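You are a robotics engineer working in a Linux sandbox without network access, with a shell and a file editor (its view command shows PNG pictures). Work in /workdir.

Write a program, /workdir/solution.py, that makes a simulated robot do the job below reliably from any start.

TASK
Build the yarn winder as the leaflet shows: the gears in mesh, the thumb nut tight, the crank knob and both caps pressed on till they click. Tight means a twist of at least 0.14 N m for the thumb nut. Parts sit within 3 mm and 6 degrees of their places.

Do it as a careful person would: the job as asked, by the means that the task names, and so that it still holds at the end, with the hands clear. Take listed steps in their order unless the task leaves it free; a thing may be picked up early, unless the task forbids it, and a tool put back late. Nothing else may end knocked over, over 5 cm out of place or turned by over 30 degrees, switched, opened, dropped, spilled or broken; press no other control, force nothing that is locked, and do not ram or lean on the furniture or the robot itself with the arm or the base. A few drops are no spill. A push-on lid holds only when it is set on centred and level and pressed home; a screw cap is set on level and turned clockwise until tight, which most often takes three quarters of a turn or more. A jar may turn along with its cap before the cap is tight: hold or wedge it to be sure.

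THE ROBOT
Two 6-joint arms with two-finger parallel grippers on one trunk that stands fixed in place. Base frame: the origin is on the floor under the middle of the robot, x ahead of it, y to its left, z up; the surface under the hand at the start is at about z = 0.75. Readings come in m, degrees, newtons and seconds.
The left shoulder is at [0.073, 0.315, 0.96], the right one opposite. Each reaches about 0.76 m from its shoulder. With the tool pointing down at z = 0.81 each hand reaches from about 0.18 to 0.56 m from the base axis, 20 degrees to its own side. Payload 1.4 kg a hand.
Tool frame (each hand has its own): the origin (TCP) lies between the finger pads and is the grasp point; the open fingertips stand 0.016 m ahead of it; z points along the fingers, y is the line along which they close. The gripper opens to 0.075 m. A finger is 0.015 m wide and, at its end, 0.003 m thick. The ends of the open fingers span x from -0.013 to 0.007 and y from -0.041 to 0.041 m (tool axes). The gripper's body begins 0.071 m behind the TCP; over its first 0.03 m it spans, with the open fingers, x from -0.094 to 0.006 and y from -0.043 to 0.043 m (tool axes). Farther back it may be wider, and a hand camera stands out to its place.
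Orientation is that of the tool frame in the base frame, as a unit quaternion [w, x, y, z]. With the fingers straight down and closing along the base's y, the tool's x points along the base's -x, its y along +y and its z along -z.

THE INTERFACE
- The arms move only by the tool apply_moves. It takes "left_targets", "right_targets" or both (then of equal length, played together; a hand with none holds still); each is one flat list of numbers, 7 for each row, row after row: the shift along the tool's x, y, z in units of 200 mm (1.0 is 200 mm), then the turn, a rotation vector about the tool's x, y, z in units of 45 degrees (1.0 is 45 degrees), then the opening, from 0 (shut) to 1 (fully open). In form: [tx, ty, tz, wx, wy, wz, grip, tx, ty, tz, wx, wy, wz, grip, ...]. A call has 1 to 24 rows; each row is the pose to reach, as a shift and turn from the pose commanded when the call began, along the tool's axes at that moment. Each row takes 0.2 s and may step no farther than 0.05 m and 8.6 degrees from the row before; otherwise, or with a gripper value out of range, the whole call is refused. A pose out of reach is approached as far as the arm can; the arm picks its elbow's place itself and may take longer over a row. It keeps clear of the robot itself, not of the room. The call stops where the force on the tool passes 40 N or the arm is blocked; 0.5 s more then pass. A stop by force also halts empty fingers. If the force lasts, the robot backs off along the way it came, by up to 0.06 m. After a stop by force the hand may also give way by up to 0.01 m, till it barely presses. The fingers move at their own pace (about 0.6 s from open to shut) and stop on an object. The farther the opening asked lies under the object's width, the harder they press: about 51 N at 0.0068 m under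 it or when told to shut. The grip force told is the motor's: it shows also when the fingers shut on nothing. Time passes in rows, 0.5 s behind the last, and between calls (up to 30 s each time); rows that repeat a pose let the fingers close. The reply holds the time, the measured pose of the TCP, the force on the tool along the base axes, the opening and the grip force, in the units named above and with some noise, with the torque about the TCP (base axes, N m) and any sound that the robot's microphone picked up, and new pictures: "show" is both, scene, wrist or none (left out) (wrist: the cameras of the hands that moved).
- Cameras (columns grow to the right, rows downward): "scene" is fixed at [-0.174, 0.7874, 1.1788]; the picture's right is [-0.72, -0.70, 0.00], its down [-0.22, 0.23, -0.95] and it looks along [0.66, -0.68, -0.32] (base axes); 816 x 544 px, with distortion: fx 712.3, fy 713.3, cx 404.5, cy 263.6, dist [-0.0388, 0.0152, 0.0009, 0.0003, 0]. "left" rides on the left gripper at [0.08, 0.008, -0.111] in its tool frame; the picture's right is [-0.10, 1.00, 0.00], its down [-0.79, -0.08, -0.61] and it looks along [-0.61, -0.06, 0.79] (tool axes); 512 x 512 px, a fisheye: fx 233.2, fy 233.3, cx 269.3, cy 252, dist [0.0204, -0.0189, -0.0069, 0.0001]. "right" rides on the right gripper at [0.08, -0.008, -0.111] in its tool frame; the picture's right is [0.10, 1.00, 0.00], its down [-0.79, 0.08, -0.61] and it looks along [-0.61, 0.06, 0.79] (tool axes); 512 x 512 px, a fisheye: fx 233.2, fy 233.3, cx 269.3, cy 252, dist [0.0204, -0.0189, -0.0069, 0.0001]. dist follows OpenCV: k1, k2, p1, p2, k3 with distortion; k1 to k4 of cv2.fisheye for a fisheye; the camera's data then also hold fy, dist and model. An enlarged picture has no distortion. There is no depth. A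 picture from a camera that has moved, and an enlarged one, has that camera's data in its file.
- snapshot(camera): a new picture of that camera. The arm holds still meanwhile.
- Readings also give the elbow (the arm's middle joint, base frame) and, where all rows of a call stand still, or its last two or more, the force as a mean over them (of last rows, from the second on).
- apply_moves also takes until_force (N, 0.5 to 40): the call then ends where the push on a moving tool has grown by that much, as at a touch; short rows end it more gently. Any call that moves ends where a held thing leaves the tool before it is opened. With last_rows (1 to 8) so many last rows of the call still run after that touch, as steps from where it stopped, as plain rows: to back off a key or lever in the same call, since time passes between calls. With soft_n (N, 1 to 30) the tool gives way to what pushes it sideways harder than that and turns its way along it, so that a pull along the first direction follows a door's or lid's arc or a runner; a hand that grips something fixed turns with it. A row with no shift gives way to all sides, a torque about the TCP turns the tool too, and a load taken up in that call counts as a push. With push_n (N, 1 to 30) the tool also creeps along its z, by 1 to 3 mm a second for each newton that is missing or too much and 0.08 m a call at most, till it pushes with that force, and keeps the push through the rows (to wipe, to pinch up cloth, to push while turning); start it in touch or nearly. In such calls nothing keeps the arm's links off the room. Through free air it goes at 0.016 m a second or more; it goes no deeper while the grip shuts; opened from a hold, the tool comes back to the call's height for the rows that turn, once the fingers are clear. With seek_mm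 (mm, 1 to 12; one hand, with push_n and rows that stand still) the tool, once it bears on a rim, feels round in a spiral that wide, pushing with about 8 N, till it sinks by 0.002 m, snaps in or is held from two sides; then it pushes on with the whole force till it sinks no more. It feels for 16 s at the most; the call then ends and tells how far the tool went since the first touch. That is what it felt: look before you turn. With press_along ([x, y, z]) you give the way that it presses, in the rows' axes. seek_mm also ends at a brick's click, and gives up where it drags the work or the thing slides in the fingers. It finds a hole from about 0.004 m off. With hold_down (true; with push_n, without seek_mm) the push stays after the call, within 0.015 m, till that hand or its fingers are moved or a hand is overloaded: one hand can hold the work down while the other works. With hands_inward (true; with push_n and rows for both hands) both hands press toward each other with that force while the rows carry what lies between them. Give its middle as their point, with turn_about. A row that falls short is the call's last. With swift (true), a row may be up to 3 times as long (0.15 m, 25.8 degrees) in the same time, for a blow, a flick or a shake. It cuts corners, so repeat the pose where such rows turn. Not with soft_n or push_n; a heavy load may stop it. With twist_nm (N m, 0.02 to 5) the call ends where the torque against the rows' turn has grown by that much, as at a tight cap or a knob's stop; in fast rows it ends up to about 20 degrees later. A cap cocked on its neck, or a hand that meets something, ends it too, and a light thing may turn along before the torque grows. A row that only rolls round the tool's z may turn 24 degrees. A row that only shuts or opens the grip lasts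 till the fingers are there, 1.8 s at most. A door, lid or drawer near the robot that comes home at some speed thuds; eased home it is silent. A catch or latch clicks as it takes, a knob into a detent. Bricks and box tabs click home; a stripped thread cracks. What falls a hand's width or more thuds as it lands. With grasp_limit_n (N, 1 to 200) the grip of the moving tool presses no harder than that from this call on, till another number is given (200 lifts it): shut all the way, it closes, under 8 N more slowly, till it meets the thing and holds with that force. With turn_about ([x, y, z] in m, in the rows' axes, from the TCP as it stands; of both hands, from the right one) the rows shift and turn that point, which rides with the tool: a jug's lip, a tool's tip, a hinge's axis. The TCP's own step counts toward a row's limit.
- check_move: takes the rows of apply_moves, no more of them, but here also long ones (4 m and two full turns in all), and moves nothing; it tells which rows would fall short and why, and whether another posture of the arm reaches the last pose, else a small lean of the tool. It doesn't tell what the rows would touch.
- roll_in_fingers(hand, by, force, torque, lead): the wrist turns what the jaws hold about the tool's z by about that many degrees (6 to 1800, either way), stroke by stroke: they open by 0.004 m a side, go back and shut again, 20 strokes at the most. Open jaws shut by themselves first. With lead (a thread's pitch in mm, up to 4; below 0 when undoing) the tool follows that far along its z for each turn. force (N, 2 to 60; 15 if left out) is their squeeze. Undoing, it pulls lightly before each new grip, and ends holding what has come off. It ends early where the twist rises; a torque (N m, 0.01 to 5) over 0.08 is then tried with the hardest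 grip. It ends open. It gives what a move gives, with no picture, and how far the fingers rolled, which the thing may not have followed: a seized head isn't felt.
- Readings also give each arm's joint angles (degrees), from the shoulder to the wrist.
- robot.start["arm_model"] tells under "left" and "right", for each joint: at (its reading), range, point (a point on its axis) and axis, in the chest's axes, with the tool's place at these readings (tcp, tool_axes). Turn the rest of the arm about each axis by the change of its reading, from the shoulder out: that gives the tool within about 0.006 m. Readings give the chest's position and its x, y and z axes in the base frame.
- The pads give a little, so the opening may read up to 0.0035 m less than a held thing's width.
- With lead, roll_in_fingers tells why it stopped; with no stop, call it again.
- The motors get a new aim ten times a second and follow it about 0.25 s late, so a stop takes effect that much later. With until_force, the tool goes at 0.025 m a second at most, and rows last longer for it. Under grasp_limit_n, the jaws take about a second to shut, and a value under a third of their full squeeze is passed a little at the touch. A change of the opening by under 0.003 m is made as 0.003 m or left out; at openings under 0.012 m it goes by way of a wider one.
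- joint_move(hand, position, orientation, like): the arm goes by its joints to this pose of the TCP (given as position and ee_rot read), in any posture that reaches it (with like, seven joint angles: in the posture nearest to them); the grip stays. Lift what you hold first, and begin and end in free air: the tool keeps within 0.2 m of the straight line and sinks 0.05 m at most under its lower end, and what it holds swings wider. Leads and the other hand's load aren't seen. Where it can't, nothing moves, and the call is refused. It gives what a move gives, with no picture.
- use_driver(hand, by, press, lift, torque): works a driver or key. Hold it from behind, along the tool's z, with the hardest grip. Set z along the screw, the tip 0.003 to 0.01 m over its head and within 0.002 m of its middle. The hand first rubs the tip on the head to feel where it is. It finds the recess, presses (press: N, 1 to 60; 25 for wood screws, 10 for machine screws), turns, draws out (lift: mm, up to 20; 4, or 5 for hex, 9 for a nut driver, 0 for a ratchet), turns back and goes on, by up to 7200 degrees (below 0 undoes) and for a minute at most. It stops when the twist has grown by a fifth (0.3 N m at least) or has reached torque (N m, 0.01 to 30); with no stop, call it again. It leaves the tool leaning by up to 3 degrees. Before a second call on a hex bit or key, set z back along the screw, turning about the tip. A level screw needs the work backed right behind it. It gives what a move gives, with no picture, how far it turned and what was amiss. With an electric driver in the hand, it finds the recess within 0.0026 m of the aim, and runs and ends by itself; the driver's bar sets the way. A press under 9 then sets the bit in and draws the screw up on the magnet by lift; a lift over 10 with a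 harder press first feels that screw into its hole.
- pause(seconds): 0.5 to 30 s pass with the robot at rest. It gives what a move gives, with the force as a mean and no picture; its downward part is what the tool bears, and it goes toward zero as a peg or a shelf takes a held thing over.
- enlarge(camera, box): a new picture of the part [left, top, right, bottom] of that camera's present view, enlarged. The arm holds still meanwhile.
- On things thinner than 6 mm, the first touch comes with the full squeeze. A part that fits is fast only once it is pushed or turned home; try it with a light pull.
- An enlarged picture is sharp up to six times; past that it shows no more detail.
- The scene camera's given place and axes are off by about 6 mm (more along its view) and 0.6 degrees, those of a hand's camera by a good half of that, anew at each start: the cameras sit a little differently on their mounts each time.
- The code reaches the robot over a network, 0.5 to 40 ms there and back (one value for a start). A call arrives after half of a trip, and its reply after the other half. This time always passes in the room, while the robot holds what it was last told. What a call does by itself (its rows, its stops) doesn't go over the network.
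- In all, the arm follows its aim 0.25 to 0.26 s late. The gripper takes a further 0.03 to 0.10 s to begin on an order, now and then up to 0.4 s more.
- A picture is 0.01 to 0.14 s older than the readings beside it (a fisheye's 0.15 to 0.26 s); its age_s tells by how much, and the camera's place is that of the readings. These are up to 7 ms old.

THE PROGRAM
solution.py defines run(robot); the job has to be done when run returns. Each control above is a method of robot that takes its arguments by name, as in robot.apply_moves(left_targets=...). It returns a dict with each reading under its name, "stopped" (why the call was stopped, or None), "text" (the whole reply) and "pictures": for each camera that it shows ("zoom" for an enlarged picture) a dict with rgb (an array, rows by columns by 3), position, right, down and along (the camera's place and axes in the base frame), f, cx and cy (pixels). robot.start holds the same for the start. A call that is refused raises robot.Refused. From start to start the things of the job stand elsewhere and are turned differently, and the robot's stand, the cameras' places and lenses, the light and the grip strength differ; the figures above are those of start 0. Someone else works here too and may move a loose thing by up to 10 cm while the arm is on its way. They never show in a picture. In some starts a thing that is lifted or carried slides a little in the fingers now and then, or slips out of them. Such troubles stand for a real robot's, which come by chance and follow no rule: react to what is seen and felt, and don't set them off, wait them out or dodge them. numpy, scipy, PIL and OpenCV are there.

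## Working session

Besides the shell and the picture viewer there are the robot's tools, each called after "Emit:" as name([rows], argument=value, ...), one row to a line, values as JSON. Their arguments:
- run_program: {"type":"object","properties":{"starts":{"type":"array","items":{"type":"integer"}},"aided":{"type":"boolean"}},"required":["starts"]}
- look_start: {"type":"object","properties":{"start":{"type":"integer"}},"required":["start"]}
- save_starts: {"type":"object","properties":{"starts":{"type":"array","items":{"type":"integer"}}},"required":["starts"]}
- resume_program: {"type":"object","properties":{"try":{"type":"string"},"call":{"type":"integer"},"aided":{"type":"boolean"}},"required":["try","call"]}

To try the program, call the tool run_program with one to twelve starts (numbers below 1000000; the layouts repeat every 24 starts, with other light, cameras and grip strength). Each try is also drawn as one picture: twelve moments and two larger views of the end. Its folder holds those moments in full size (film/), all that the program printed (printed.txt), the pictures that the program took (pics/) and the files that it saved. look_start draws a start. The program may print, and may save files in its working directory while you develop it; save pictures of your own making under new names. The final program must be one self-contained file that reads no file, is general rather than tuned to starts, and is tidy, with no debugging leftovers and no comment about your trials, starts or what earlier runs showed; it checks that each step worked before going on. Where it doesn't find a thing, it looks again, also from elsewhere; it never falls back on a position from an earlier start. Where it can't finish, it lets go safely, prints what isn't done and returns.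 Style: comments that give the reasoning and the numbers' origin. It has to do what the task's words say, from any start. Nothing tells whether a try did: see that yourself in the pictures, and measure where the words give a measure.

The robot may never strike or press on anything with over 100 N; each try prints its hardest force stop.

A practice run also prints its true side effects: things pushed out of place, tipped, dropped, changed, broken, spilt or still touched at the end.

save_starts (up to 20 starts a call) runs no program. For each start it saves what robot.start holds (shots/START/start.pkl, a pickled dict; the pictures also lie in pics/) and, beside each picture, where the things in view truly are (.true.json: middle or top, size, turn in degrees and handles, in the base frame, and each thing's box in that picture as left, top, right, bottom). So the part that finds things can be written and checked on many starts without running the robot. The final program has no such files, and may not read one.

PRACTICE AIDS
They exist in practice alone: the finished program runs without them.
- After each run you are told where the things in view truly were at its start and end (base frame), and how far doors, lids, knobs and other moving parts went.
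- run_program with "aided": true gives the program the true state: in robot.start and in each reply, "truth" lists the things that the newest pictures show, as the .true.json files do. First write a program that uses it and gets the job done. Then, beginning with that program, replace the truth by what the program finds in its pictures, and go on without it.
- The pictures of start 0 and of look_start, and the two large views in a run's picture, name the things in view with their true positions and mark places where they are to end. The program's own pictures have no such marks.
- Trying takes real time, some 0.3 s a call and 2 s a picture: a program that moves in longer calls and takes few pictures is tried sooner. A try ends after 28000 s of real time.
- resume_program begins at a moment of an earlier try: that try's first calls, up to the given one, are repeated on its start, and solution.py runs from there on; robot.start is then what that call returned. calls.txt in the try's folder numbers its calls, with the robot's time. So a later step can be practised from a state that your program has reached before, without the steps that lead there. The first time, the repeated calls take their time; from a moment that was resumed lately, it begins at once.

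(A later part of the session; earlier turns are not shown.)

```bash
cd /workdir && cat src/j_job.py
```

```text
# ---------------------------------------------------------------- the job

ATTEMPTS = 6
THREAD = 1.25 * MM  # the pitch of M8


class Job(Bench):
    attempt, random = 0, np.random.default_rng(0)

    def seat_stop(self, part):
        T, tolls = self.base.pose @ self.seat(part), 0.
        if part is SMALL:  # only whole teeth keep it in mesh
            tolls = np.where(abs(wrap(part.spins, part.pitch)) < 1e-6, 0, np.inf)
        if part is LARGE:  # its pin should end where an arm can put the knob on, and away from the spindle
            pins = apply(T @ spin(part.spins), np.r_[PIN, 0] * MM)
            reach = np.min([norm((pins - arm.cal.chain.foot)[:, :2]) for arm in self.arms], 0)
            tolls = 15 * (reach - max(reach.min(), .48)).clip(0) + .3 * (1 + np.cos(part.spins))
        return Stop(part, T, self.arms, self.obstacles(part), tolls, (SEATS[part][2] + 18) * MM)

    def spare_stops(self, part):
        return spare_stops(part, self.arms, self.fixtures, self.obstacles(part))

    def sight_held(self, arm, spread):
        """Measure how the part sits in the fingers."""
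        part = arm.part
        view = arm.enlarge(apply(arm.held, part.bulk.hull))
        tool = view.pose @ inv(arm.cal.eye)
        T, share = part.model.fit(tool @ arm.hold, [view], spread, frame=tool @ pose(p=PAD))
        if part.flip is not None:
            flipped, better = part.model.fit(T @ part.flip, [view], spread, frame=tool @ pose(p=PAD))
            if better > .4: say(' flipped?', share, better)  #DBG
            if better > share + .15:
                arm.hold = inv(tool) @ flipped
                raise Trouble('the %s is the other way up' % part.name)
        say(' held', mm(inv(tool @ pose(p=PAD)) @ T @ inv(arm.hold) @ pose(p=PAD)), share); shot(view, part.shape, T)  #DBG
        if share < .3:
            raise Trouble('the %s has shifted in the fingers' % part.name)
        arm.hold = inv(tool) @ T

    def grasp(self, part, costs):
        """Take a part by the cheapest hold, after a last look from just above it."""
        if self.attempt:  # vary the hold after one has failed
            costs = costs + self.random.normal(0, .4, costs.shape[:3] + (1,))
        side, grip, lean, heading = np.unravel_index(costs.argmin(), costs.shape)
        if costs.min() == np.inf:
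            raise Trouble('neither arm can handle the %s as it lies' % part.name)
        arm, hold, width, T = self.arms[side], part.holds[grip, lean, heading], part.widths[grip], self.places[part]
        say('grasp', part.name, arm.name, grip, LEANS[lean] / DEG, costs.min())  #DBG
        arm.grip = (width + JAW_ROOM) / GRIP_MAX
        self.move(arm, backed_off(T @ hold, HOVER))
        view = arm.enlarge(apply(T, part.bulk.hull))
        seen, share = part.model.fit(T, [view], within(2.5, (1, 1, 3)), self.blinds(part))
        say(' lies', mm(inv(T) @ seen), share); shot(view, part.shape, seen)  #DBG
        if share < .2:
            raise Trouble('the %s is not where it was' % part.name)
        if arm.arrive(seen @ hold, 1.2 * MM, HOVER) > 4 * MM:
            raise Trouble('the fingers do not get round the %s' % part.name)
        arm.clicked = False
        arm.set_grip(0)
        say(' gripped', (arm.tool - seen @ hold)[:3, 3] * 1e3, arm.opening * 1e3, width * 1e3)  #DBG
        if not -4.5 * MM < arm.opening - width < 2 * MM:  # the pads give by up to 3.5 mm
            raise Trouble('the fingers have missed the %s' % part.name)
        # Closing turns the part square to the pads and moves it to the middle between them.
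        local, centre = inv(arm.tool) @ seen, apply(hold, PAD)
        turn = turn_onto(local[:3, :3] @ hold[:3, 1], EY) @ local[:3, :3]
        arm.part, arm.width, arm.hold = part, width, pose(turn, apply(local, centre) * [1, 0, 1] - turn @ centre)
        arm.origin = self.places.pop(part)
        return arm

    def let_go(self, arm):
        """Open the fingers, and raise them until nothing is left between them."""
        if arm.part:
            self.places[arm.part] = arm.held
        arm.part = None
        arm.set_grip(arm.opening + JAW_ROOM + 1.5 * MM)
        tools = backed_off(arm.tool, np.arange(HOVER, .16, .01))
        angles, slack = arm.cal.solve(tools)
        gaps = clearances(arm.balls(angles, 0), self.obstacles()).min(1)
        enough = (gaps > 8 * MM) | np.r_[slack[1:] < -3 * DEG, True]
        arm.glide(tools[enough.argmax()], step=.012, rest=2)

    def set_down(self, arm, T):
        self.move(arm, shifted(T @ inv(arm.hold), 15 * MM * EZ))
        arm.descend(T @ inv(arm.hold), 12 * MM, apply(T, arm.part.shape.middle), 1)
        say(' set down', mm(inv(T) @ arm.held))  #DBG
        self.let_go(arm)

    def fetch(self, part):
        """Take a part by a hold with which it can be put on. Where no such hold is to be had, set it down
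        in between: turned, or where the other arm reaches it. Returns the arm and the seat to aim for."""
        for _ in range(5):
            if part not in self.places:
                raise Trouble('the %s is nowhere to be seen' % part.name)
            start, seat = Stop(part, self.places[part], self.arms, self.obstacles(part)), self.seat_stop(part)
            costs, stops = route(part, start, seat, lambda: self.spare_stops(part))
            arm = self.grasp(part, costs)
            arm.glide(shifted(arm.tool, HOVER * EZ), step=.012, rest=2)
            self.sight_held(arm, within((2, .7, 2), (1.5, 4, 1.5)))
            cost, T, stop = min(((*stop.offer(arm), stop) for stop in stops), key=lambda offer: offer[0] + offer[2].to_go)
            if cost + stop.to_go == np.inf:
                raise Trouble('the %s sits badly in the fingers' % part.name)
            if stop is seat:
                return arm, inv(self.base.pose) @ T
            say(' via', T[:3, 3], T[:3, 2], cost)  #DBG
            self.set_down(arm, T)
            self.find(part)
        raise Trouble('the %s cannot be turned the right way' % part.name)

    def line_up(self, arm, seat, height):
        """Hover the part that high over its seat, and measure both from there. Returns the seat."""
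        part, mate = arm.part, MATES.get(arm.part)
        for _ in range(3):
            goal = self.base.pose @ seat @ pose(p=height * EZ) @ inv(arm.hold)
            if norm((arm.tool - goal)[:2, 3]) > .02:
                self.move(arm, goal)
            else:
                arm.descend(goal, 9 * MM)
            self.sight_held(arm, within((2, .5, 2), (1, 4, 1)))
            views = self.sight_base(arm, seat[:3, 3] + (height - 10 * MM) * EZ)
            if mate:  # it may have turned since it was put on
                T, share = mate.model.fit(self.base.pose @ self.mounted[mate], views, within(.4, (.3, .3, mate.pitch / DEG / 6)), self.blinds(mate))
                say(' mate', mm(inv(self.base.pose @ self.mounted[mate]) @ T), share)  #DBG
                if share > .45:
                    self.mounted[mate] = spin(yaw_of(inv(self.base.pose) @ T), self.mounted[mate][:3, 3])
            # Of the turns in which it fits, take the one nearest to how it hangs.
            seat, repeat = self.seat(part), part.pitch if part is SMALL else part.period
            hangs = yaw_of(inv(self.base.pose @ seat) @ arm.held)
            seat = seat @ spin(hangs - wrap(hangs, repeat) if part in (MEDIUM, SMALL, PLATE, TALL, LOW) else hangs)
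            off = untwist(inv(self.base.pose @ seat @ pose(p=height * EZ)) @ arm.held)
            if norm(off[:3]) < 5 * MM and norm(off[3:]) < 3 * DEG:
                break
        return self.base.pose @ seat

    def peck(self, arm, seat, entry):
        """Dab the part on its peg, each time at the likeliest spot that is left, until it sinks.
        The first dab is 3 mm off on purpose: it tells how high the part stays when it misses."""
        over = seat @ pose(p=(entry - 1 * MM) * EZ)
        cells, untried = grid((-.006, .0061), (-.006, .0061), .25 * MM, 0), 1
        ray = unit((arm.tool @ arm.cal.eye - over)[:3, 3])
        along = unit(ray * FLAT)
        across = np.cross(along, EZ)
        force = max(2.5, 8 * MM / arm.give(over[:3, 3]))  # enough to sink plainly
        spot, trim, top = 3 * MM * across, np.zeros(3), -3 * MM
        for count in range(36):
            arm.descend(shifted(over @ inv(arm.hold), spot + trim), 9 * MM, over[:3, 3], force)
            off = (arm.held - over)[:3, 3]
            say('   peck along/side/z', np.array([off @ along, off @ across, off[2]]) * 1e3, np.array([spot @ along, spot @ across]) * 1e3, force, said(arm))  #DBG
            if off[2] < top - 1.4 * MM:
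                return shifted(seat, off * FLAT)
            top = max(top, off[2])
            trim -= .8 * (off - spot) * FLAT
            if count:
                untried *= 1 - .9 * np.exp(-(norm((cells - off) * FLAT) / .8e-3) ** 4)
            # The camera judges distance less well than direction, and a wrong distance shows in the height.
            miss = cells - 1.5 * top * ray[2] * ray
            belief = (1 + ((miss @ along / (.6e-3 + 1.8e-3 * ray @ along)) ** 2 + (miss @ across / .6e-3) ** 2) / 4) ** -3
            spot = cells.reshape(-1, 3)[cv2.GaussianBlur(belief * untried, (0, 0), 2).argmax()]
        arm.glide(shifted(over @ inv(arm.hold), 10 * MM * EZ))
        raise Trouble('the %s does not find its peg' % arm.part.name)

    def lower(self, arm, seat, height, force):
        """Press the part toward that height over its seat. Returns how high it is then."""
        now = (arm.held - seat)[2, 3]
        while True:  # in stages, since the force grows with the way that the part fails to follow
            stage = max(height, now - (8 if now > (SEATS[arm.part][3] - 7) * MM else 20) * MM)
            arm.press(shifted(seat @ inv(arm.hold), np.outer([(now + stage) / 2, stage], EZ)), seat[:3, 3], force)
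            now = (arm.held - seat)[2, 3]
            say('   lower', stage * 1e3, force, mm(inv(seat) @ arm.held), said(arm))  #DBG
            if stage == height:
                return now
            if now > stage + 5 * MM:
                raise Trouble('the %s sticks on its way down' % arm.part.name)

    def push_home(self, arm, seat):
        """Bring a part that is on its peg down as far as this hold allows, and let go of it."""
        part = arm.part
        if part in (MEDIUM, SMALL, PLATE):  # if it lands on its mate's teeth or corners, try it turned a little
            for turn in np.array([0, 1, -1, 2, -2, 3]) * part.pitch / 6:
                if self.lower(arm, seat @ spin(turn), 3 * MM, 3) < 6.5 * MM:
                    break
                self.lower(arm, seat @ spin(turn), 16 * MM, 0)
            seat = seat @ spin(turn)
        height = self.lower(arm, seat, 7 * MM * (part is NUT), 3.5)
        # Push fits take up to 25 N, and the joints' friction swallows about 5 N more.
        for force in range(8, 37 if part in CLICKING else 25, 4):
            home = arm.clicked if part in CLICKING else height < 1.5 * MM or part is NUT
            if home or not arm.pulse(shifted(seat @ inv(arm.hold), max(height - 1 * MM, 0) * EZ), seat[:3, 3], force):
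                break
            height = (arm.held - seat)[2, 3]
            say('   pulse', force, mm(inv(seat) @ arm.held), said(arm))  #DBG
        if arm.clicked:
            self.clicked.add(part)
        self.lower(arm, seat, max(height, 0), 0)
        self.let_go(arm)

    def press_again(self, part):
        """Take a part that sits too high on its peg from as nearly above as can be, and push it home."""
        costs = Stop(part, self.places[part], self.arms, self.obstacles(part)).costs + own_costs(part)
        arm = self.grasp(part, costs + 8 * (1 - np.cos(LEANS))[:, None])
        self.push_home(arm, spin(yaw_of(arm.held), (*arm.held[:2, 3], (self.base.pose @ self.seat(part))[2, 3])))

    def plan_stroke(self):
        """The arm and the hold that can turn the nut furthest in one go, its first heading and its sweep."""
        headings, best = np.arange(0, 360, 10) * DEG, (-np.inf,)
        seat, obstacles = self.base.pose @ self.seat(NUT), self.obstacles(NUT)
        for arm, lean in itertools.product(self.arms, np.arange(-20, 71, 10) * DEG):
            hold = pose(tool_axes(0, lean), 9.5 * MM * EZ) @ pose(p=-PAD)
            costs = pose_costs(arm, seat @ spin(headings) @ hold, NUT.widths[0] + JAW_ROOM, obstacles, HOVER)
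            for first, steps in itertools.product(range(36), (3, 6, 9, 12, 15)):
                worth = 2.5 * np.log(steps) - costs[first - np.arange(steps + 1)].max()
                if worth > best[0]:
                    best = worth, arm, spin(headings[first]) @ hold, steps * 10 * DEG
        if best[0] == -np.inf:
            raise Trouble('neither arm can turn the thumb nut')
        return best[1:]

    def screw(self):
        """Turn the nut down in strokes until it is tight.

        The wrist's springs serve as a torque wrench: turning freely, the tool trails its aim by about
        0.6 degrees, and each further degree is 0.175 N m. Near the end each step leads by only 4 degrees,
        which limits the twist to 0.6 N m; a lag of 2.5 degrees is twice the twist that is asked for."""
        arm, hold, sweep = self.plan_stroke()
        say('screw', arm.name, np.arccos(-hold[2, 2]) / DEG, sweep / DEG)  #DBG
        height = (inv(self.base.pose) @ self.places[NUT] - self.seat(NUT))[2, 3]
        turned, lowest, lag = 0, height, 0

        def tool(angle, lift=0.):
            return self.base.pose @ self.seat(NUT) @ spin(-angle, (height + lift) * EZ) @ hold

        arm.grip = (NUT.widths[0] + JAW_ROOM) / GRIP_MAX
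        self.move(arm, tool(0, HOVER))
        for stroke in itertools.count():
            arm.descend(tool(0, 0 if stroke else 12 * MM), 5 * MM)
            if stroke % 3 == 0:  # the base creeps a little with each stroke
                views = self.sight_base(arm, self.seat(NUT)[:3, 3] + 10 * MM * EZ)
                seat = self.base.pose @ self.seat(NUT)
                T, share = fit_spin(NUT, shifted(seat, height * EZ), views[:1], within((.4, .4, 1.2), (1, 1, 6)), self.blinds(NUT))
                say('  nut', stroke, turned / DEG, height * 1e3, mm(inv(seat) @ T), share, lag / DEG); shot(views[0], NUT.shape, T)  #DBG
                self.places[NUT], height = T, (T - seat)[2, 3]
                if height < lowest - .7 * MM:
                    turned, lowest = 0, height
                if share < .3 or height < -2.2 * MM or turned > 3 * 360 * DEG:
                    self.let_go(arm)
                    raise Trouble('the thumb nut does not go down')
                arm.arrive(tool(0), 1.2 * MM, 5 * MM if stroke else 12 * MM)
            arm.set_grip(0)
            axis, angle, stalls = (self.base.pose @ self.seat(NUT))[:3, 3], 0, 0
            while angle < sweep - 3 * DEG and stalls < 2:
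                step = 4 if lag > 1.3 * DEG or height < .6 * MM else 15 if height < 2.5 * MM else 30
                aim = min(angle + step * DEG, sweep + 1 * DEG)
                arm.press(tool(np.linspace(angle, aim, 5)[1:]), axis, 5)
                lag = yaw_of(arm.tool @ inv(tool(aim)))
                if height < 1.5 * MM: say('     ', aim / DEG, lag / DEG, said(arm))  #DBG
                angle, stalls = aim - lag, stalls + 1 if lag > 2.5 * DEG else 0
            turned += angle
            height = max(height - THREAD * angle / (2 * np.pi), 0)
            arm.press(tool(angle), axis, 0)
            if stalls == 2:
                return self.let_go(arm)
            arm.set_grip(NUT.widths[0] + JAW_ROOM)
            arm.follow(arm.motors(tool(np.linspace(angle, 0, 20), 4 * MM)))

    def put_on(self, part):
        if part is PLATE:  # it will hide the hexagon that it has to suit
            T = self.inspect(SMALL, self.mounted[SMALL])
            if T is not None:
                self.mounted[SMALL] = spin(yaw_of(T), self.mounted[SMALL][:3, 3])
        arm, seat = self.fetch(part)
        for height in dict.fromkeys(SEATS[part][2:]):
            lined_up = self.line_up(arm, seat, (height + 8) * MM)
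            seat = inv(self.base.pose) @ lined_up
        self.push_home(arm, self.peck(arm, lined_up, height * MM))

    def mount(self, part):
        """Put one part in its place, and make sure that it is there."""
        if part not in self.places or not self.on_peg(part, self.places[part]):
            self.put_on(part)
        if part is NUT:
            self.screw()
        for second in (False, True):
            T = self.inspect(part, level(inv(self.base.pose) @ self.places[part]))
            if T is None or T[2, 2] < 0:
                raise Trouble('the %s is not on its peg the right way' % part.name)
            if abs((T - self.seat(part))[2, 3]) < 2.3 * MM and (part in self.clicked or part not in CLICKING):
                del self.places[part]
                self.mounted[part] = spin(yaw_of(T), self.seat(part)[:3, 3])
                return
            self.places[part] = self.base.pose @ T
            if not second and part is not NUT:
                self.press_again(part)
        raise Trouble('the %s does not go home' % part.name)

    def on_peg(self, part, T):
        off = (T - self.base.pose @ self.seat(part))[:3, 3]
        return norm(off[:2]) < 4 * MM and off[2] < (SEATS[part][3] - 1) * MM and T[2, 2] > .95

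    def free_hand(self, arm):
        """Put down whatever the hand still holds, and take it out of the way."""
        part = arm.part
        if part and not self.on_peg(part, arm.held):
            off = (arm.held - self.base.pose @ self.seat(part))[:3, 3]
            threaded = SEATS[part][2] * MM - off[2] if norm(off[:2]) < .02 else 0
            arm.glide(shifted(arm.tool, (max(threaded, 0) + 15 * MM) * EZ), step=.012)
            offers = [stop.offer(arm) for stop in self.spare_stops(part)]
            cost, T = min(offers, key=lambda offer: offer[0], default=(np.inf, None))
            self.set_down(arm, T if cost < np.inf else arm.origin)
        elif part or arm.tool[2, 3] < TABLE + .17:
            self.let_go(arm)
        self.park(arm)

    def withdraw(self):
        """Get both hands empty and clear of the work, the busy one first."""
        for arm in sorted(self.arms, key=lambda arm: abs(arm.tool[1, 3]) - bool(arm.part)):
            for _ in range(3):
                try:
                    self.free_hand(arm)
                    break
                except (Trouble, self.robot.Refused) as trouble:
                    print('While withdrawing the %s hand: %s.' % (arm.name, trouble))

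    def build(self):
        """Mount the parts in the leaflet's order. After any mishap, look at the whole table anew."""
        for part in PARTS:
            for self.attempt in range(ATTEMPTS * (part not in self.mounted)):
                try:
                    if self.attempt or not self.fixtures:
                        self.withdraw()
                        self.look_around(part)
                    self.mount(part)
                    checkpoint(self, part.name)  #DBG
                    break
                except (Trouble, self.robot.Refused) as trouble:
                    print('While fitting the %s: %s.' % (part.name, trouble))
                    if STRICT: raise  #DBG
            if part not in self.mounted:
                return
```

```bash
cd /workdir && cat src/a_head.py src/g_arm.py src/k_run.py
```

```text
import itertools

import cv2
import numpy as np
from scipy.spatial.transform import Rotation

MM = 1e-3
DEG = np.pi / 180
EX, EY, EZ = np.eye(3)
FLAT = np.array([1, 1, 0])
TABLE = 0.75


class Trouble(Exception):
    """A step did not work out; the caller may try it again."""


# ---------------------------------------------------------------- geometry
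# Poses are 4 x 4 matrices. Most helpers also take stacks of them.

def norm(v):
    return np.linalg.norm(v, axis=-1)


def unit(v):
    v = np.asarray(v, float)
    return v / (norm(v)[..., None] + 1e-12)


def rot(v):
    v = np.asarray(v, float)
    return Rotation.from_rotvec(v.reshape(-1, 3)).as_matrix().reshape(v.shape + (3,))


def about(axis, angle):
    return rot(np.multiply.outer(angle, axis))


def rotvec(R):
    return Rotation.from_matrix(R.reshape(-1, 3, 3)).as_rotvec().reshape(R.shape[:-1])


def pose(R=np.eye(3), p=(0, 0, 0)):
    p = np.asarray(p, float)
    T = np.zeros(np.broadcast_shapes(R.shape[:-2], p.shape[:-1]) + (4, 4))
    T[..., :3, :3], T[..., :3, 3], T[..., 3, 3] = R, p, 1
    return T


def turned_by(R, v):
    return np.einsum('...ij,...j->...i', R, v)


def inv(T):
    R = np.swapaxes(T[..., :3, :3], -1, -2)
    return pose(R, -turned_by(R, T[..., :3, 3]))


def apply(T, X):
    """Points X as T places them; a stack of poses gives a stack of point sets."""
    X = np.asarray(X, float)
    shift = T[..., None, :3, 3] if T.ndim > 2 and X.ndim > 1 else T[..., :3, 3]
    return X @ np.swapaxes(T[..., :3, :3], -1, -2) + shift


def twist(d):
    """Pose from a shift (first three numbers) and a rotation vector."""
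    d = np.asarray(d, float)
    return pose(rot(d[..., 3:]), d[..., :3])


def untwist(T):
    return np.concatenate([T[..., :3, 3], rotvec(T[..., :3, :3])], -1)


def adjoint(T):
    """Turns a small twist in the frame T into the same twist in the frame that T is given in."""
    R = T[:3, :3]
    return np.block([[R, np.cross(T[:3, 3], R.T).T], [np.zeros((3, 3)), R]])


def shifted(T, d):
    return pose(T[..., :3, :3], T[..., :3, 3] + d)


def spin(angle, p=(0, 0, 0)):
    return pose(about(EZ, angle), p)


def yaw_of(T):
    return np.arctan2(T[1, 0], T[0, 0])


def angle_between(a, b):
    return np.arctan2(norm(np.cross(a, b)), np.sum(np.multiply(a, b), -1))


def turn_onto(a, b):
    """The smallest rotation that takes direction a to direction b."""
    axis = np.cross(a, b)
    if norm(axis) < 1e-6:
        axis = np.cross(a, EX if abs(a[0]) < .9 else EY)
    return rot(unit(axis) * angle_between(a, b))


def wrap(a, period=2 * np.pi):
    return (a + period / 2) % period - period / 2


def rigid(T):
    """The pose cleaned of rounding errors, which grow quickly when poses are chained."""
    u, _, vt = np.linalg.svd(T[:3, :3])
    return pose(u @ vt, T[:3, 3])


def tool_axes(heading, lean, side=0.0):
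    """Fingers down, then leaning forward by lean; the camera trails behind the heading."""
    return about(EZ, heading) @ about(EX, side) @ about(-EY, lean) @ np.diag([-1., 1, -1])


def blend(A, B, s):
    """Poses on the straight way from A to B."""
    R = A[:3, :3] @ about(rotvec(A[:3, :3].T @ B[:3, :3]), s)
    return pose(R, A[:3, 3] + np.multiply.outer(s, B[:3, 3] - A[:3, 3]))
# ---------------------------------------------------------------- moving an arm

# Each joint is a spring between its aim and its reading, with dry friction. Both were measured
# by comparing aims, readings and the reported forces.
STIFFNESS = np.array([80, 80, 80, 10, 10, 10])            # N m per radian
FRICTION = np.array([.15, .35, .2, .35, .25, .2]) * DEG  # how far each joint trails its aim
SWING = np.array([.45, 0, 0, 0, -.4, .3]) * DEG  # takes up the play of the joints that a vertical move leaves idle


def clearances(balls, obstacles):
    """For each set of balls: the least gap to the table and to each obstacle, up to 30 mm."""
    centres, radii = balls[..., :3].astype(np.float32), balls[..., 3].astype(np.float32)
    low, high = (centres - radii[..., None]).min((0, 1)), (centres + radii[..., None]).max((0, 1))
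    gaps = [(centres[..., 2] - radii).min(1) - FLOOR]
    for shape, T in obstacles:
        corners = apply(T, shape.hull)
        if np.maximum(low - corners.max(0), corners.min(0) - high).max() < .03:
            X = apply(inv(T).astype(np.float32), centres)
            near = (abs(X - shape.middle) - (shape.high - shape.middle)).max(-1) - radii < .03
            gap = np.full(radii.shape, .03)
            gap[near] = shape.distance(X[near]) - radii[near]
            gaps.append(gap.min(1))
    return np.minimum(gaps, .03).T


def placed_balls(T, balls):
    X = apply(T, balls[:, :3])
    return np.concatenate([X, np.broadcast_to(balls[:, 3:], X.shape[:-1] + (1,))], -1)


def backed_off(tools, distance):
    """The tool raised in the plane of its fingers, so that they slide along what lies between them."""
    y = tools[..., :3, 1]
    return shifted(tools, np.asarray(distance)[..., None] * unit(EZ - y[..., 2:] * y))


def paced(aims, start, step=.035):
    """Evenly spaced poses along the aims, at most step metres and 6.5 degrees apart."""
    aims = np.concatenate([[start], aims])
    moves = untwist(inv(aims[:-1]) @ aims[1:])
    lengths = np.maximum(norm(moves[:, :3]) / step, norm(moves[:, 3:]) / (6.5 * DEG)) + 1e-6
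    ends = np.cumsum(lengths)
    marks = np.linspace(0, ends[-1], int(ends[-1]) + 2)[1:]
    return [blend(aims[k], aims[k + 1], 1 - (ends[k] - mark) / lengths[k]) for mark, k in zip(marks, np.searchsorted(ends, marks))]


class Arm:
    """One arm. read and aim are poses as the motors count them; all others are true poses."""

    def __init__(self, robot, name):
        self.robot, self.name, self.side = robot, name, 1 if name == 'left' else -1
        self.clicked = False
        self.note(robot.start)
        self.aim, self.grip = self.read, 1.
        told = View(robot.start['pictures'][name]).pose
        self.cal = Calibration(Chain(robot.start, name), inv(self.read) @ told)
        self.white = np.ones(3)
        self.part = self.hold = self.width = None  # what it holds, its pose in the tool's frame, its width there
        self.origin = None  # where it took that from
        self.astray = False

    def note(self, reply):
        w, x, y, z = reply[self.name + '_ee_rot']
        self.read = pose(Rotation.from_quat([x, y, z, w]).as_matrix(), reply[self.name + '_position'])
        self.opening = reply[self.name + '_opening']
        self.clicked |= 'snap' in reply['text'] or 'click' in reply['text']
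        self.reply = reply

    @property
    def angles(self):
        return self.cal.chain.solve(self.read)

    @property
    def tool(self):
        return self.cal.tool(self.angles)

    @property
    def held(self):
        return self.tool @ self.hold

    def motors(self, T):
        return self.cal.chain.tool(self.cal.solve(T)[0])

    def balls(self, angles, opening):
        """Balls that fill the hand and the forearm at each set of joint angles."""
        places, axes = self.cal.joints(angles)
        wrist = places[:, 4:5] + axes[:, 4:5] * np.array([0, .03, .055])[:, None]
        forearm = places[:, 3:4] + (places[:, 2:3] - places[:, 3:4]) * np.linspace(0, 1, 7)[:, None]
        links = np.concatenate([wrist, forearm], 1)
        return np.concatenate([placed_balls(self.cal.tool(angles), hand_balls(opening)),
                               np.dstack([links, np.full(links.shape[:2], .045)])], 1)

    def play(self, aims):
        """Send the aims as rows. A row that fell short would end the call, so each is kept within reach."""
        aims = self.cal.chain.tool(self.cal.chain.nearest(np.array(aims), .7 * DEG, 8 * DEG))
        for first in range(0, len(aims), 24):
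            chunk = aims[first:first + 24]
            rows = np.c_[untwist(inv(self.aim) @ chunk) / np.repeat([.2, 45 * DEG], 3), np.full(len(chunk), self.grip)]
            self.note(self.robot.apply_moves(**{self.name + '_targets': rows.ravel().tolist()}))
            watch(self, chunk)  #DBG
            # Where a call ends early, the commanded pose stays about where the tool is.
            stopped = self.reply['stopped'] or 'out of reach' in self.reply['text'] and 'out of reach'
            if stopped:
                self.aim, self.astray = self.read, True
                raise Trouble('the %s arm stopped (%s)' % (self.name, stopped))
            self.aim = chunk[-1]
            if self.part and self.opening < self.width / 2:
                part, self.part = self.part, None
                raise Trouble('the %s has slipped out' % part.name)

    def follow(self, aims, step=.02, rest=1):
        """Go through the aims in rows of at most step metres and 7 degrees, then rest a few rows."""
        self.play(paced(aims, self.aim, step) + [aims[-1]] * rest)

    def rejoin(self):
        """After a stop the commanded pose is known only roughly; a move by the joints sets it anew."""
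        x, y, z, w = Rotation.from_matrix(self.aim[:3, :3]).as_quat()
        self.note(self.robot.joint_move(hand=self.name, position=self.aim[:3, 3].tolist(), orientation=[w, x, y, z],
                                        like=self.reply[self.name + '_joint angles']))
        self.astray = False

    def glide(self, T, **options):
        """A short straight move. Friction stops each joint a little early, so the aim goes that much further."""
        goal = self.cal.solve(T)[0]
        lead = FRICTION * np.clip((goal - self.angles) / (.08 * DEG), -1, 1)
        self.follow([self.cal.chain.tool(goal + lead)], **options)

    def descend(self, T, height, point=None, force=0., step=.012):
        """Come straight down on T from that height. Each joint arrives from the same side every
        time, so friction and play leave the same error every time, and a second try can allow for it."""
        top, over, end = self.cal.solve(backed_off(T, [height, height - 3 * MM, 0]))[0]
        lead = FRICTION * np.where(SWING, np.sign(SWING), np.sign(end - over))
        aims = self.cal.chain.tool(np.array([top - lead - SWING, over + lead, end + lead]))
        rows = paced(aims[:1], self.aim, step) + [aims[0]] + paced(aims[1:], aims[0], .004) + [aims[2]]
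        if force:
            rows += paced([self.cal.chain.tool(end + lead + self.load(end, point, force))], aims[2], .003)
        self.play(rows + rows[-1:])

    def arrive(self, T, within, height=12 * MM):
        goal = T
        for _ in range(4):
            self.descend(goal, height)
            off = (self.tool - T)[:3, 3]
            if norm(off) < within:
                break
            goal = shifted(goal, -.8 * off.clip(-3 * MM, 3 * MM))
        return norm(off)

    def load(self, angles, point, force):
        """How far the aim has to lead each joint for the tool to press straight down through point."""
        places, axes = self.cal.joints(angles)
        return -force * np.cross(axes, point - places)[:, 2] / STIFFNESS

    def give(self, point):
        """How far the point yields upward for each newton."""
        return self.load(self.angles, point, 1) ** 2 @ STIFFNESS

    def press(self, tools, point, force):
        """Go through one pose or several, pressing down with that force."""
        angles = self.cal.solve(np.reshape(tools, (-1, 4, 4)))[0]
        self.follow([self.cal.chain.tool(a + self.load(a, point, force)) for a in angles], .008, rest=2)

    def pulse(self, T, point, force):
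        """Press down hard and ease off again in one call; a call that ends under load counts as blocked.
        Returns False without pressing if a joint's spring would be wound up by over 20 degrees."""
        angles = self.cal.solve(T)[0]
        load = self.load(angles, point, 1)
        peak, (low, high) = angles + force * load, self.cal.chain.limits.T
        if abs(force * load).max() > 20 * DEG or (peak < low).any() or (peak > high).any():
            return False
        forces = np.r_[np.linspace(3, force, 10), force, force, force, np.linspace(force, 3, 9), 3, 3]
        self.play(self.cal.chain.tool(angles + np.outer(forces, load)))
        return True

    def set_grip(self, opening):
        self.grip = float(np.clip(opening / GRIP_MAX, 0, 1))
        self.play([self.aim] * 4)

    def view(self, picture):
        """The camera's pose is taken from the arm's last reading. The one told with the picture
        strays from that by up to 2 mm, and the arm's moves go by the readings."""
        view = View(picture)
        view.angles, view.pose, view.white = self.angles, self.cal.camera(self.angles), self.white
        view.own = [(shape, inv(self.cal.eye)) for shape in (PALM, fingers(self.opening))]
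        return view

    def snapshot(self):
        self.wide = self.view(self.robot.snapshot(camera=self.name)['pictures'][self.name])
        return self.wide

    def enlarge(self, points):
        """An enlarged picture that takes in the points, if they are in the camera's field."""
        u = self.wide.pixel(apply(inv(self.tool @ self.cal.eye), points))
        middle, half = (u.min(0) + u.max(0)) / 2, np.clip(np.ptp(u, axis=0).max() / 2 + 6, 43, 130)
        box = np.clip(middle, half, 511 - half) + half * np.array([[-1], [1]])
        return self.view(self.robot.enlarge(camera=self.name, box=[int(v) for v in box.ravel()])['pictures']['zoom'])

    def measure_eye(self):
        """Find where the camera sits relative to the fingers, from a picture of them."""
        view = self.enlarge(apply(self.tool, np.array([(0, -40, 16), (0, 40, 16), (0, 0, -40)]) * MM))
        view.own = []
        guess = self.cal.mount @ twist(self.cal.x[18:])
        T, _ = Model(fingers(self.opening, 2), 'black').fit(view.pose @ inv(guess), [view], within(2, .25), frame=view.pose)
        self.cal.eye = inv(T) @ view.pose

    def travel(self, goal, obstacles):
        """Go up, across and down to a pose in free air. The way is kept as low as the obstacles
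        allow, so that a part which slips out does not fall far."""
        def vertical(T, top):
            rises = np.linspace(0, top - T[2, 3], int((top - T[2, 3]) / .015) + 2)
            return self.cal.chain.nearest(shifted(self.motors(T), np.outer(rises, EZ)), 1 * DEG, 14 * DEG)

        ways = []
        for extra in np.arange(0, .25, .02):
            top = max(self.tool[2, 3], goal[2, 3]) + extra
            up, down = vertical(self.tool, top), vertical(goal, top)[::-1]
            count = int(abs(up[-1] - down[0]) @ [.6, .6, .5, .3, .25, .13] / .015) + 2
            across = np.linspace(up[-1], down[0], count)
            for _ in range(6):  # swing out where the camera would pass too close to the shoulder
                room = self.cal.chain.room(across)
                if room.min() < min(room[0], room[-1], 15 * MM) - 1 * MM:
                    across += np.outer(np.sin(np.linspace(0, np.pi, count)), [0, 1, -1, 0, 0, 0]) * 6 * DEG
            way = np.r_[up, across, down]
            more = (placed_balls(self.cal.tool(way) @ self.hold, self.part.balls) if self.part
                    else self.balls(way, self.grip * GRIP_MAX))
            gaps = clearances(np.concatenate([self.balls(way, self.opening), more], 1), obstacles).min(1)
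            if gaps.min() > min(gaps[0] - 2 * MM, gaps[-1] - 2 * MM, 6 * MM):
                ways.append((((1 - gaps / .025).clip(0) ** 2).sum() + 25 * extra, extra, way))
                if ways[-1][0] < 25 * (extra + .02):
                    break
        if not ways:
            raise Trouble('no clear way for the %s arm' % self.name)
        self.play(paced(self.cal.chain.tool(min(ways, key=lambda way: way[:2])[2]), self.aim) + [self.motors(goal)] * 2)
def run(robot):
    job = Job(robot)
    job.build()
    job.withdraw()
    missing = [part.name for part in PARTS if part not in job.mounted]
    print('Not fitted: %s.' % ', '.join(missing) if missing else 'The yarn winder is built.')
```

```bash
cd /workdir && cat src/h_plan.py src/i_bench.py
```

```text
# ---------------------------------------------------------------- choosing how to hold a part

JAW_ROOM = 8 * MM   # how much wider than a part the fingers open around it
HOVER = 35 * MM     # how far above a grasp the hand stops to look
SLANT = .6          # the cost of letting a part go while it leans by 10 degrees
REGRASP = 2.5       # the cost of setting a part down and taking it again, as much as one cramped pose


def pose_costs(arm, tools, opening, obstacles, rise):
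    """How awkward each pose of the tool is; infinite if it is out of reach or touches something.
    The pose that lies higher by rise has to be in reach as well."""
    costs = np.full(tools.shape[:-2], np.inf)
    chain, flat, tools = arm.cal.chain, costs.reshape(-1), tools.reshape(-1, 4, 4)
    index = np.flatnonzero((tools[:, 2, 2] < .3) & (abs(tools[:, 2, 1]) < .72) & (chain.slack(chain.solve(tools)) > -12 * DEG))
    if len(index):
        angles, slack = arm.cal.solve(tools[index])
        slack = np.minimum(slack, arm.cal.solve(shifted(tools[index], rise * EZ))[1])
        index, angles, slack = (a[slack > 1 * DEG] for a in (index, angles, slack))
    if len(index):
        gaps = clearances(arm.balls(angles, opening), obstacles)
        cost = (2 * (1 - slack / (14 * DEG)).clip(0) ** 2 + 2 * ((1 - gaps / (8 * MM)).clip(0) ** 2).sum(1)
                + 2 * (1 + tools[index, 2, 2]) + 2 * abs(tools[index, 2, 1]) + .1 * (angles[:, 4:] ** 2).sum(1))
        flat[index] = np.where(gaps.min(1) > .3 * MM, cost, np.inf)
    return costs


class Stop:
    """A pose in which a part may rest, with the cost of every hold there by arm, grip, lean and heading.
    The part may be set down turned about its axis by each of its spins, for which tolls tells the extra
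    cost, and leaning by each of the slants."""

    def __init__(self, part, T, arms, obstacles, tolls=0., rise=HOVER, slants=(0,)):
        self.part, self.pose, self.obstacles, self.rise, self.slants = part, T, obstacles, rise, slants
        self.tolls = tolls + 0 * part.spins
        self.to_go = 0.  # the cost of the rest of the way from here
        self.costs = np.array([[pose_costs(arm, T @ holds, width + JAW_ROOM, obstacles, rise)
                                for holds, width in zip(part.holds, part.widths)] for arm in arms])

    def putting(self):
        """For every hold, the cost of setting the part down here and going on from there."""
        costs = np.min([np.roll(self.costs, -k, 3) + toll for k, toll in enumerate(self.tolls)], 0)
        costs = np.pad(costs, ((0, 0), (0, 0), (2, 2), (0, 0)), constant_values=np.inf)
        return np.min([np.roll(costs, k, 2)[:, :, 2:-2] + SLANT * abs(k) for k in self.slants], 0) + self.to_go

    def offer(self, arm):
        """The cost of setting the part down here by the hold that an arm really has, and its pose for that."""
        slants = np.array(self.slants)[:, None]
        tipped = pose(p=PAD) @ pose(about(EY, slants * 10 * DEG)) @ pose(p=-PAD)
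        upright = self.pose @ spin(self.part.spins)
        poses = upright @ inv(arm.hold) @ tipped @ arm.hold
        lift = apply(upright, self.part.bulk.hull)[..., 2].min(-1) - apply(poses, self.part.bulk.hull)[..., 2].min(-1)
        poses = shifted(poses, lift[..., None] * EZ)
        costs = pose_costs(arm, poses @ inv(arm.hold), arm.width + JAW_ROOM, self.obstacles, self.rise)
        costs += self.tolls + SLANT * abs(slants)
        return costs.min(), poses.reshape(-1, 4, 4)[costs.argmin()]


def own_costs(part):
    """For every hold, the cost of being shallow, and of the hand coming close to the part but at its pads."""
    costs = []
    for holds, width, shy in zip(part.holds, part.widths, part.shy):
        balls = placed_balls(holds.reshape(-1, 4, 4), hand_balls(width + JAW_ROOM))
        gaps = clearances(balls, [(part.bulk, pose())])[:, 1].reshape(holds.shape[:2])
        costs.append(np.where(gaps > .7 * MM, 3 * (1 - gaps / (3.5 * MM)).clip(0) ** 2 + 1.5 * (shy > 0), np.inf))
    return np.array(costs)


def free_spots(part, fixtures, obstacles):
    """A few roomy, level spots across the near side of the table. The table surely reaches from one
    board to the other, so they lie within the outline round all the fixtures."""
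    points = grid((.2, .6), (-.55, .55), .01, 0).reshape(-1, 3)
    outline = cv2.convexHull(np.float32([apply(f.pose, f.bulk.corners[0])[:, :2] for f in fixtures]).reshape(-1, 2))
    points[:, 2] = ground(points, fixtures)
    even = np.ptp(ground(points[:, None] + circle(part.shape.radius + 4 * MM, 0, 16), fixtures), axis=1) == 0
    points = points[even & [cv2.pointPolygonTest(outline, (x, y), True) > .01 for x, y, _ in points]]
    room = np.min([shape.distance(apply(inv(T), points + 8 * MM * EZ)) for shape, T in obstacles if shape is not BOARD_BULK], 0)
    room -= part.shape.radius
    points, room = points[room > 8 * MM], room[room > 8 * MM]
    worth = np.minimum(room, .05) - .4 * norm(points[:, :2] - np.array([(.38, y) for y in (.26, .1, 0, -.1, -.26)])[:, None])
    return points[np.unique(worth.argmax(1))] if len(points) else []


def spare_stops(part, arms, fixtures, obstacles):
    """Every way to set a part down on a free spot. On its side it may roll, which costs extra."""
    return [Stop(part, resting(part, turn, spot), arms, obstacles, .7 * (turn[2, 2] < .5), slants=part.slants)
            for spot in free_spots(part, fixtures, obstacles) for turn in part.rests]


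def route(part, start, seat, find_spares):
    """The cost of the whole way to the seat for every first hold, and the stops that may be used."""
    own, stops = own_costs(part), [seat]
    holding = own + seat.putting()
    if (start.costs + holding).min() > 2 * REGRASP:
        stops += find_spares()
        for _ in range(3):
            for stop in stops[1:]:
                stop.to_go = REGRASP + (stop.costs + holding).min()
            holding = own + np.min([stop.putting() for stop in stops], 0)
    return start.costs + holding, stops
# ---------------------------------------------------------------- knowing what is on the table

SURVEY = [  # for the left hand: x, y, z, heading, lean, sideways lean
    (.42, .42, .98, 15, 10, 0), (.48, .30, .97, 0, 25, 0), (.36, .24, .97, -10, 0, 20), (.36, .16, .97, -70, 10, 0),
    (.45, .06, .97, -30, 15, 0), (.40, .10, .97, 20, 15, 0), (.44, .16, .96, -20, 35, -15), (.33, .10, .97, -35, 5, 0),
    (.29, .33, .97, 10, 0, 0)]
PARK = (.28, .47, 1., 30, 5, 0)
GAZE = np.array([.03, 0, .18])  # a point in the tool's frame that the camera sees well, clear of the fingers
SEARCH_ORDER = TALL, LOW, LARGE, MEDIUM, SMALL, CONE, PLATE, NUT, AXLE_CAP, CONE_CAP, KNOB  # plainest first


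def station(arm, x, y, z, heading, lean, side):
    return pose(tool_axes(arm.side * heading * DEG, lean * DEG, arm.side * side * DEG), (x, arm.side * y, z))


def cube(middle, half):
    return middle + half * np.r_[np.eye(3), -np.eye(3)]


def level(T):
    """The pose turned upright by the least turn."""
    return pose(turn_onto(T[:3, 2], EZ) @ T[:3, :3], T[:3, 3])


class Bench:
    """The arms, and what their cameras have shown of the table."""

    def __init__(self, robot):
        self.robot = robot
        self.arms = [Arm(robot, name) for name in ('left', 'right')]
        self.fixtures, self.furniture = [], [(PLATFORM, pose())]
        self.places = {}   # where each loose part lies
        self.mounted = {}  # the parts that are home, in the base's frame
        self.clicked = set()  # those that were heard to click
        self.tours = 0

    @property
    def base(self):
        return self.fixtures[0]

    def obstacles(self, without=None):
        placed = {**self.places, **{part: self.base.pose @ T for part, T in self.mounted.items()}}
        return ([(fixture.bulk, fixture.pose) for fixture in self.fixtures] + self.furniture
                + [(part.bulk, T) for part, T in placed.items() if part is not without])

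    def blinds(self, without=None):
        """What may hide a part from a camera. The boards lie too low for that."""
        held = [(arm.part.bulk, arm.held) for arm in self.arms if arm.part not in (None, without)]
        return held + [(shape, T) for shape, T in self.obstacles(without) if shape is not BOARD_BULK]

    def assembly(self):
        """A model of the base with all that is on it."""
        def others(part):
            return [(other.bulk, T) for other, T in self.mounted.items() if other is not part]
        return Model(BASE, 'wood', others(None), [(part.shape, T, part.colour, others(part)) for part, T in self.mounted.items()])

    def seat(self, part):
        """Where a part belongs, in the base's frame."""
        at, height = SEATS[part][:2]
        T, mate = pose(p=np.r_[at, height] * MM), self.mounted.get(MATES.get(part))
        if part is KNOB:
            return mate @ T
        if part is PLATE:
            return T @ spin(yaw_of(mate))
        if mate is not None:  # gears in mesh: a tooth of one faces a gap of the other
            toward = np.arctan2(*(T - mate)[1::-1, 3])
            return T @ spin(toward + np.pi + ((toward - yaw_of(mate)) / MATES[part].pitch - .5) * part.pitch)
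        return T

    def park(self, arm):
        if norm((arm.tool - station(arm, *PARK))[:3, 3]) > .03:
            arm.travel(station(arm, *PARK), self.obstacles())
        if arm.astray:
            arm.rejoin()

    def move(self, arm, goal):
        """Bring a hand to a pose in free air, with the other one parked."""
        self.park(self.arms[arm.side > 0])
        arm.travel(backed_off(goal, 10 * MM), self.obstacles())
        arm.descend(goal, 10 * MM)

    def tour(self):
        """For each arm, wide pictures of the table from all its stations, which differ from tour to tour."""
        views, change = [], np.multiply((-.01, .03, .01, 12, -4, 0), (0, 1, -1)[self.tours % 3])
        self.tours += 1
        for arm in self.arms:
            self.park(arm)
        for arm in self.arms:
            arm.grip, own = 0, []
            for where in SURVEY:
                arm.descend(station(arm, *where + change), 10 * MM, step=.035)
                own.append(arm.snapshot())
            arm.grip = .4
            arm.follow([station(arm, *PARK)], .035, rest=3)
            if not self.fixtures:
                arm.white = np.median([unit(table_colour(view)) for view in own], 0)
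            for view in own:
                view.white = arm.white
            views.append(own)
        return views

    def visit(self, spot, count):
        """Bring a hand to that many poses from which its camera sees the spot, each from another side."""
        turns = tool_axes(np.arange(-105, 106, 15)[:, None] * DEG, np.arange(-20, 46, 13) * DEG).reshape(-1, 3, 3)
        tools, obstacles, options = pose(turns, spot - turns @ GAZE), self.obstacles(), []
        for arm in self.arms:
            eyes = (tools @ arm.cal.eye)[:, :3, 3]
            hidden = sum(shape.crossed(apply(inv(T), eyes), apply(inv(T), spot))[0] for shape, T in obstacles)
            costs = pose_costs(arm, tools, 0, obstacles, 20 * MM) + 3 * hidden
            options.append((np.sort(costs)[:30].clip(0, 20).mean() + 2 * norm(arm.tool[:3, 3] - spot), arm, eyes - spot, costs))
        _, arm, rays, costs = min(options, key=lambda option: option[0])
        arm.grip = 0
        for _ in range(count if costs.min() < np.inf else 0):
            best = costs.argmin()
            self.move(arm, tools[best])
            yield arm
            costs += 5 * ramp(angle_between(rays, rays[best]), 45 * DEG, 0)

    def close_ups(self, spot, part):
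        middle = np.r_[spot[:2], TABLE + 6 * MM + part.height / 2]
        field = np.r_[cube(middle, part.shape.radius + 8 * MM), cube(spot, part.shape.radius + 8 * MM)[[0, 1, 3, 4]]]
        return [arm.enlarge(field) for arm in self.visit(middle, 3)]

    def look_around(self, current):
        """Find the fixtures and every part that is not home yet; the current one may be on its peg.
        The first look also calibrates the arms."""
        left, right = self.tour()
        views, again = left + right, bool(self.fixtures)
        if again:
            self.find_fixtures_again(views)
        else:
            fixtures, share = calibrate(self.arms, (left, right))
            say('calibrated', share)  #DBG
            if share < .87 - .05 * self.tours:  # about 0.9 unless something was moved meanwhile
                for arm in self.arms:
                    arm.cal.x = 0 * arm.cal.x
                raise Trouble('the pictures of the table do not agree')
            for arm in self.arms:
                arm.measure_eye()
            self.fixtures = fixtures
        holder = find_holder(views, self.fixtures[2])
        self.furniture = [(PLATFORM, pose()), (LEAFLET, find_leaflet(views)), (HOLDER_BULK, holder)]
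        self.places = {part: holder @ T for part, T in HOLDER_SLOTS.items() if part not in self.mounted}
        plan = Plan(views, self.fixtures, self.blinds())
        seated = self.inspect(current, self.seat(current)) if again else None
        if seated is not None:
            self.places[current] = self.base.pose @ seated
        for part in SEARCH_ORDER:
            if part not in self.mounted and (part is not current or seated is None):
                self.find(part, plan.spots(part, [thing for thing in self.blinds(part) if thing[0] is not BASE_BULK]))

    def find_fixtures_again(self, views):
        for fixture, side in zip(self.fixtures, (0, 1, -1)):
            model = Model(BOARD, 'wood') if side else self.assembly()
            old = spin(yaw_of(fixture.pose), (*fixture.pose[:2, 3], TABLE))
            new = find_slab(views, 'board' if side else 'beech', fixture.bulk, side)[0]
            new = new @ spin(np.pi * (new[:3, 0] @ old[:3, 0] < 0))
            fits = [model.fit(T, views, within((5, 5, .01), (.001, .001, 2))) for T in (old, new)]
            say(' fixture', [(mm(inv(old) @ T)[[0, 1, 5]], round(q, 2)) for T, q in fits])  #DBG
            fixture.pose = max(fits, key=lambda found: found[1])[0]

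    def find(self, part, spots=()):
        """Look closely where a part is expected, then at the spots, until one place shows it well."""
        T, share, others = self.places.get(part), 0, self.blinds(part)
        for spot in ([] if T is None else [None]) + list(spots):
            if share > .6:
                break
            expected, spot = spot is None, apply(T, part.shape.middle) if spot is None else spot
            views = self.close_ups(spot, part)
            if views and expected:
                T = part.model.fit(T, views, within(1.5, 1.5), others)[0]
                share = agreement_each(part.model, T, views, others)
            if views and share <= .6:
                T, share = max((T, share), recognise(part, spot, views, self.fixtures, others), key=lambda found: found[1])
        say('found', part.name, share, judge(self, part, T))  #DBG
        self.places.pop(part, None)
        if share > .35:
            self.places[part] = settled(part, T, self.fixtures)

    def sight_base(self, arm, spot):
        """Measure the base around a spot given in its frame, and return the two pictures. The arm's error
        differs from pose to pose by some millimetres, so only what is seen from one pose fits together."""
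        spot, below = apply(self.base.pose, [spot, (*spot[:2], DECK * MM)])
        views = [arm.enlarge(cube(spot, .035)), arm.enlarge(cube(below, .1))]
        prior = shifted(level(self.base.pose), (TABLE - self.base.pose[2, 3]) * EZ)
        others = [(part.bulk, T) for part, T in self.places.items()] + [(arm.part.bulk, arm.held) for arm in self.arms if arm.part]
        for _ in range(2):
            T, share = self.assembly().fit(prior, views, within((3, 3, 1.5), (.15, .15, 1)), others, pose(p=below))
            if share > .7 or not self.follow_gears(T, views, others):
                break
        say(' base', (apply(T @ inv(self.base.pose), spot) - spot) * 1e3, rotvec(T[:3, :3] @ prior[:3, :3].T) / DEG, share); shot(views[0], BASE, T)  #DBG
        if share < .35:
            raise Trouble('the base is not where it was')
        self.base.pose = T
        return views

    def follow_gears(self, base, views, others, gears=(LARGE, MEDIUM, SMALL)):
        """The gears turn a little when something is put on. Measure that; True if any has turned."""
        turned = False
        for gear in (gear for gear in gears if gear in self.mounted):
            old = self.mounted[gear]
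            blinds = others + [(part.bulk, base @ T) for part, T in self.mounted.items() if part is not gear]
            fits = [gear.model.fit(base @ old @ spin(step * gear.pitch / 3), views, within(.7, (.3, .3, gear.pitch / DEG / 6)), blinds)
                    for step in (-1, 0, 1)]
            T, share = max(fits, key=lambda found: found[1])
            say(' gear', gear.name, mm(inv(base @ old) @ T), share)  #DBG
            if share > .45:
                turn = wrap(yaw_of(inv(base @ old) @ T), gear.pitch)
                self.mounted[gear], turned = old @ spin(turn), turned or abs(turn) > gear.pitch / 12
        if KNOB in self.mounted:
            self.mounted[KNOB] = self.seat(KNOB)
        return turned

    def inspect(self, part, T):
        """Measure a part that should be on its peg near T. Returns its pose in the base's frame, or None."""
        views, frames = [], []
        for arm in self.visit(apply(self.base.pose @ T, part.shape.middle), 2):
            views.append(self.sight_base(arm, apply(T, part.shape.middle))[part is KNOB or bool(part.shape.radius > .035)])
            frames.append(self.base.pose)
        for view, frame in zip(views, frames):
            view.pose = self.base.pose @ inv(frame) @ view.pose
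        if part is KNOB:
            self.follow_knob(views)
        others, fits = self.blinds(part), []
        for lift, turn in itertools.product((0, 5 * MM, 10 * MM), [pose()] + [part.flip] * (part is NUT)):
            start = self.base.pose @ pose(T[:3, :3], self.seat(part)[:3, 3] + lift * EZ) @ turn
            fits.append(fit_spin(part, start, views, within((.6, .6, 2), (1, 1, max(1, part.pitch / DEG / 5))), others))
        seen, share = max(fits, key=lambda found: found[1])
        say(' inspected', part.name, mm(inv(self.base.pose @ self.seat(part)) @ seen), [round(f[1], 2) for f in fits]); shot(views[0], part.shape, seen)  #DBG
        return inv(self.base.pose) @ seen if share > .35 else None

    def follow_knob(self, views):
        """Putting the knob on may turn the large gear by whole teeth, which only the knob's place shows."""
        gears, others = self.mounted[LARGE] @ spin(np.arange(36) * LARGE.pitch), self.blinds(KNOB)
        starts = self.base.pose @ gears @ inv(self.mounted[LARGE]) @ self.seat(KNOB)
        tries = sorted((KNOB.model.narrow_down(T, views, within((.6, 2, 2), 1), others) for T in starts), key=lambda found: -found[1])
        T, share = max((KNOB.model.fit(T, views, within(1, 1), others) for T, _ in tries[:4]), key=lambda found: found[1])
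        if share > .35:
            x, y = (inv(self.base.pose) @ T - self.mounted[LARGE])[:2, 3]
            say(' knob turned', wrap(np.arctan2(y, x) - yaw_of(self.mounted[LARGE])) / DEG, share)  #DBG
            self.mounted[LARGE] = spin(np.arctan2(y, x), self.mounted[LARGE][:3, 3])
```

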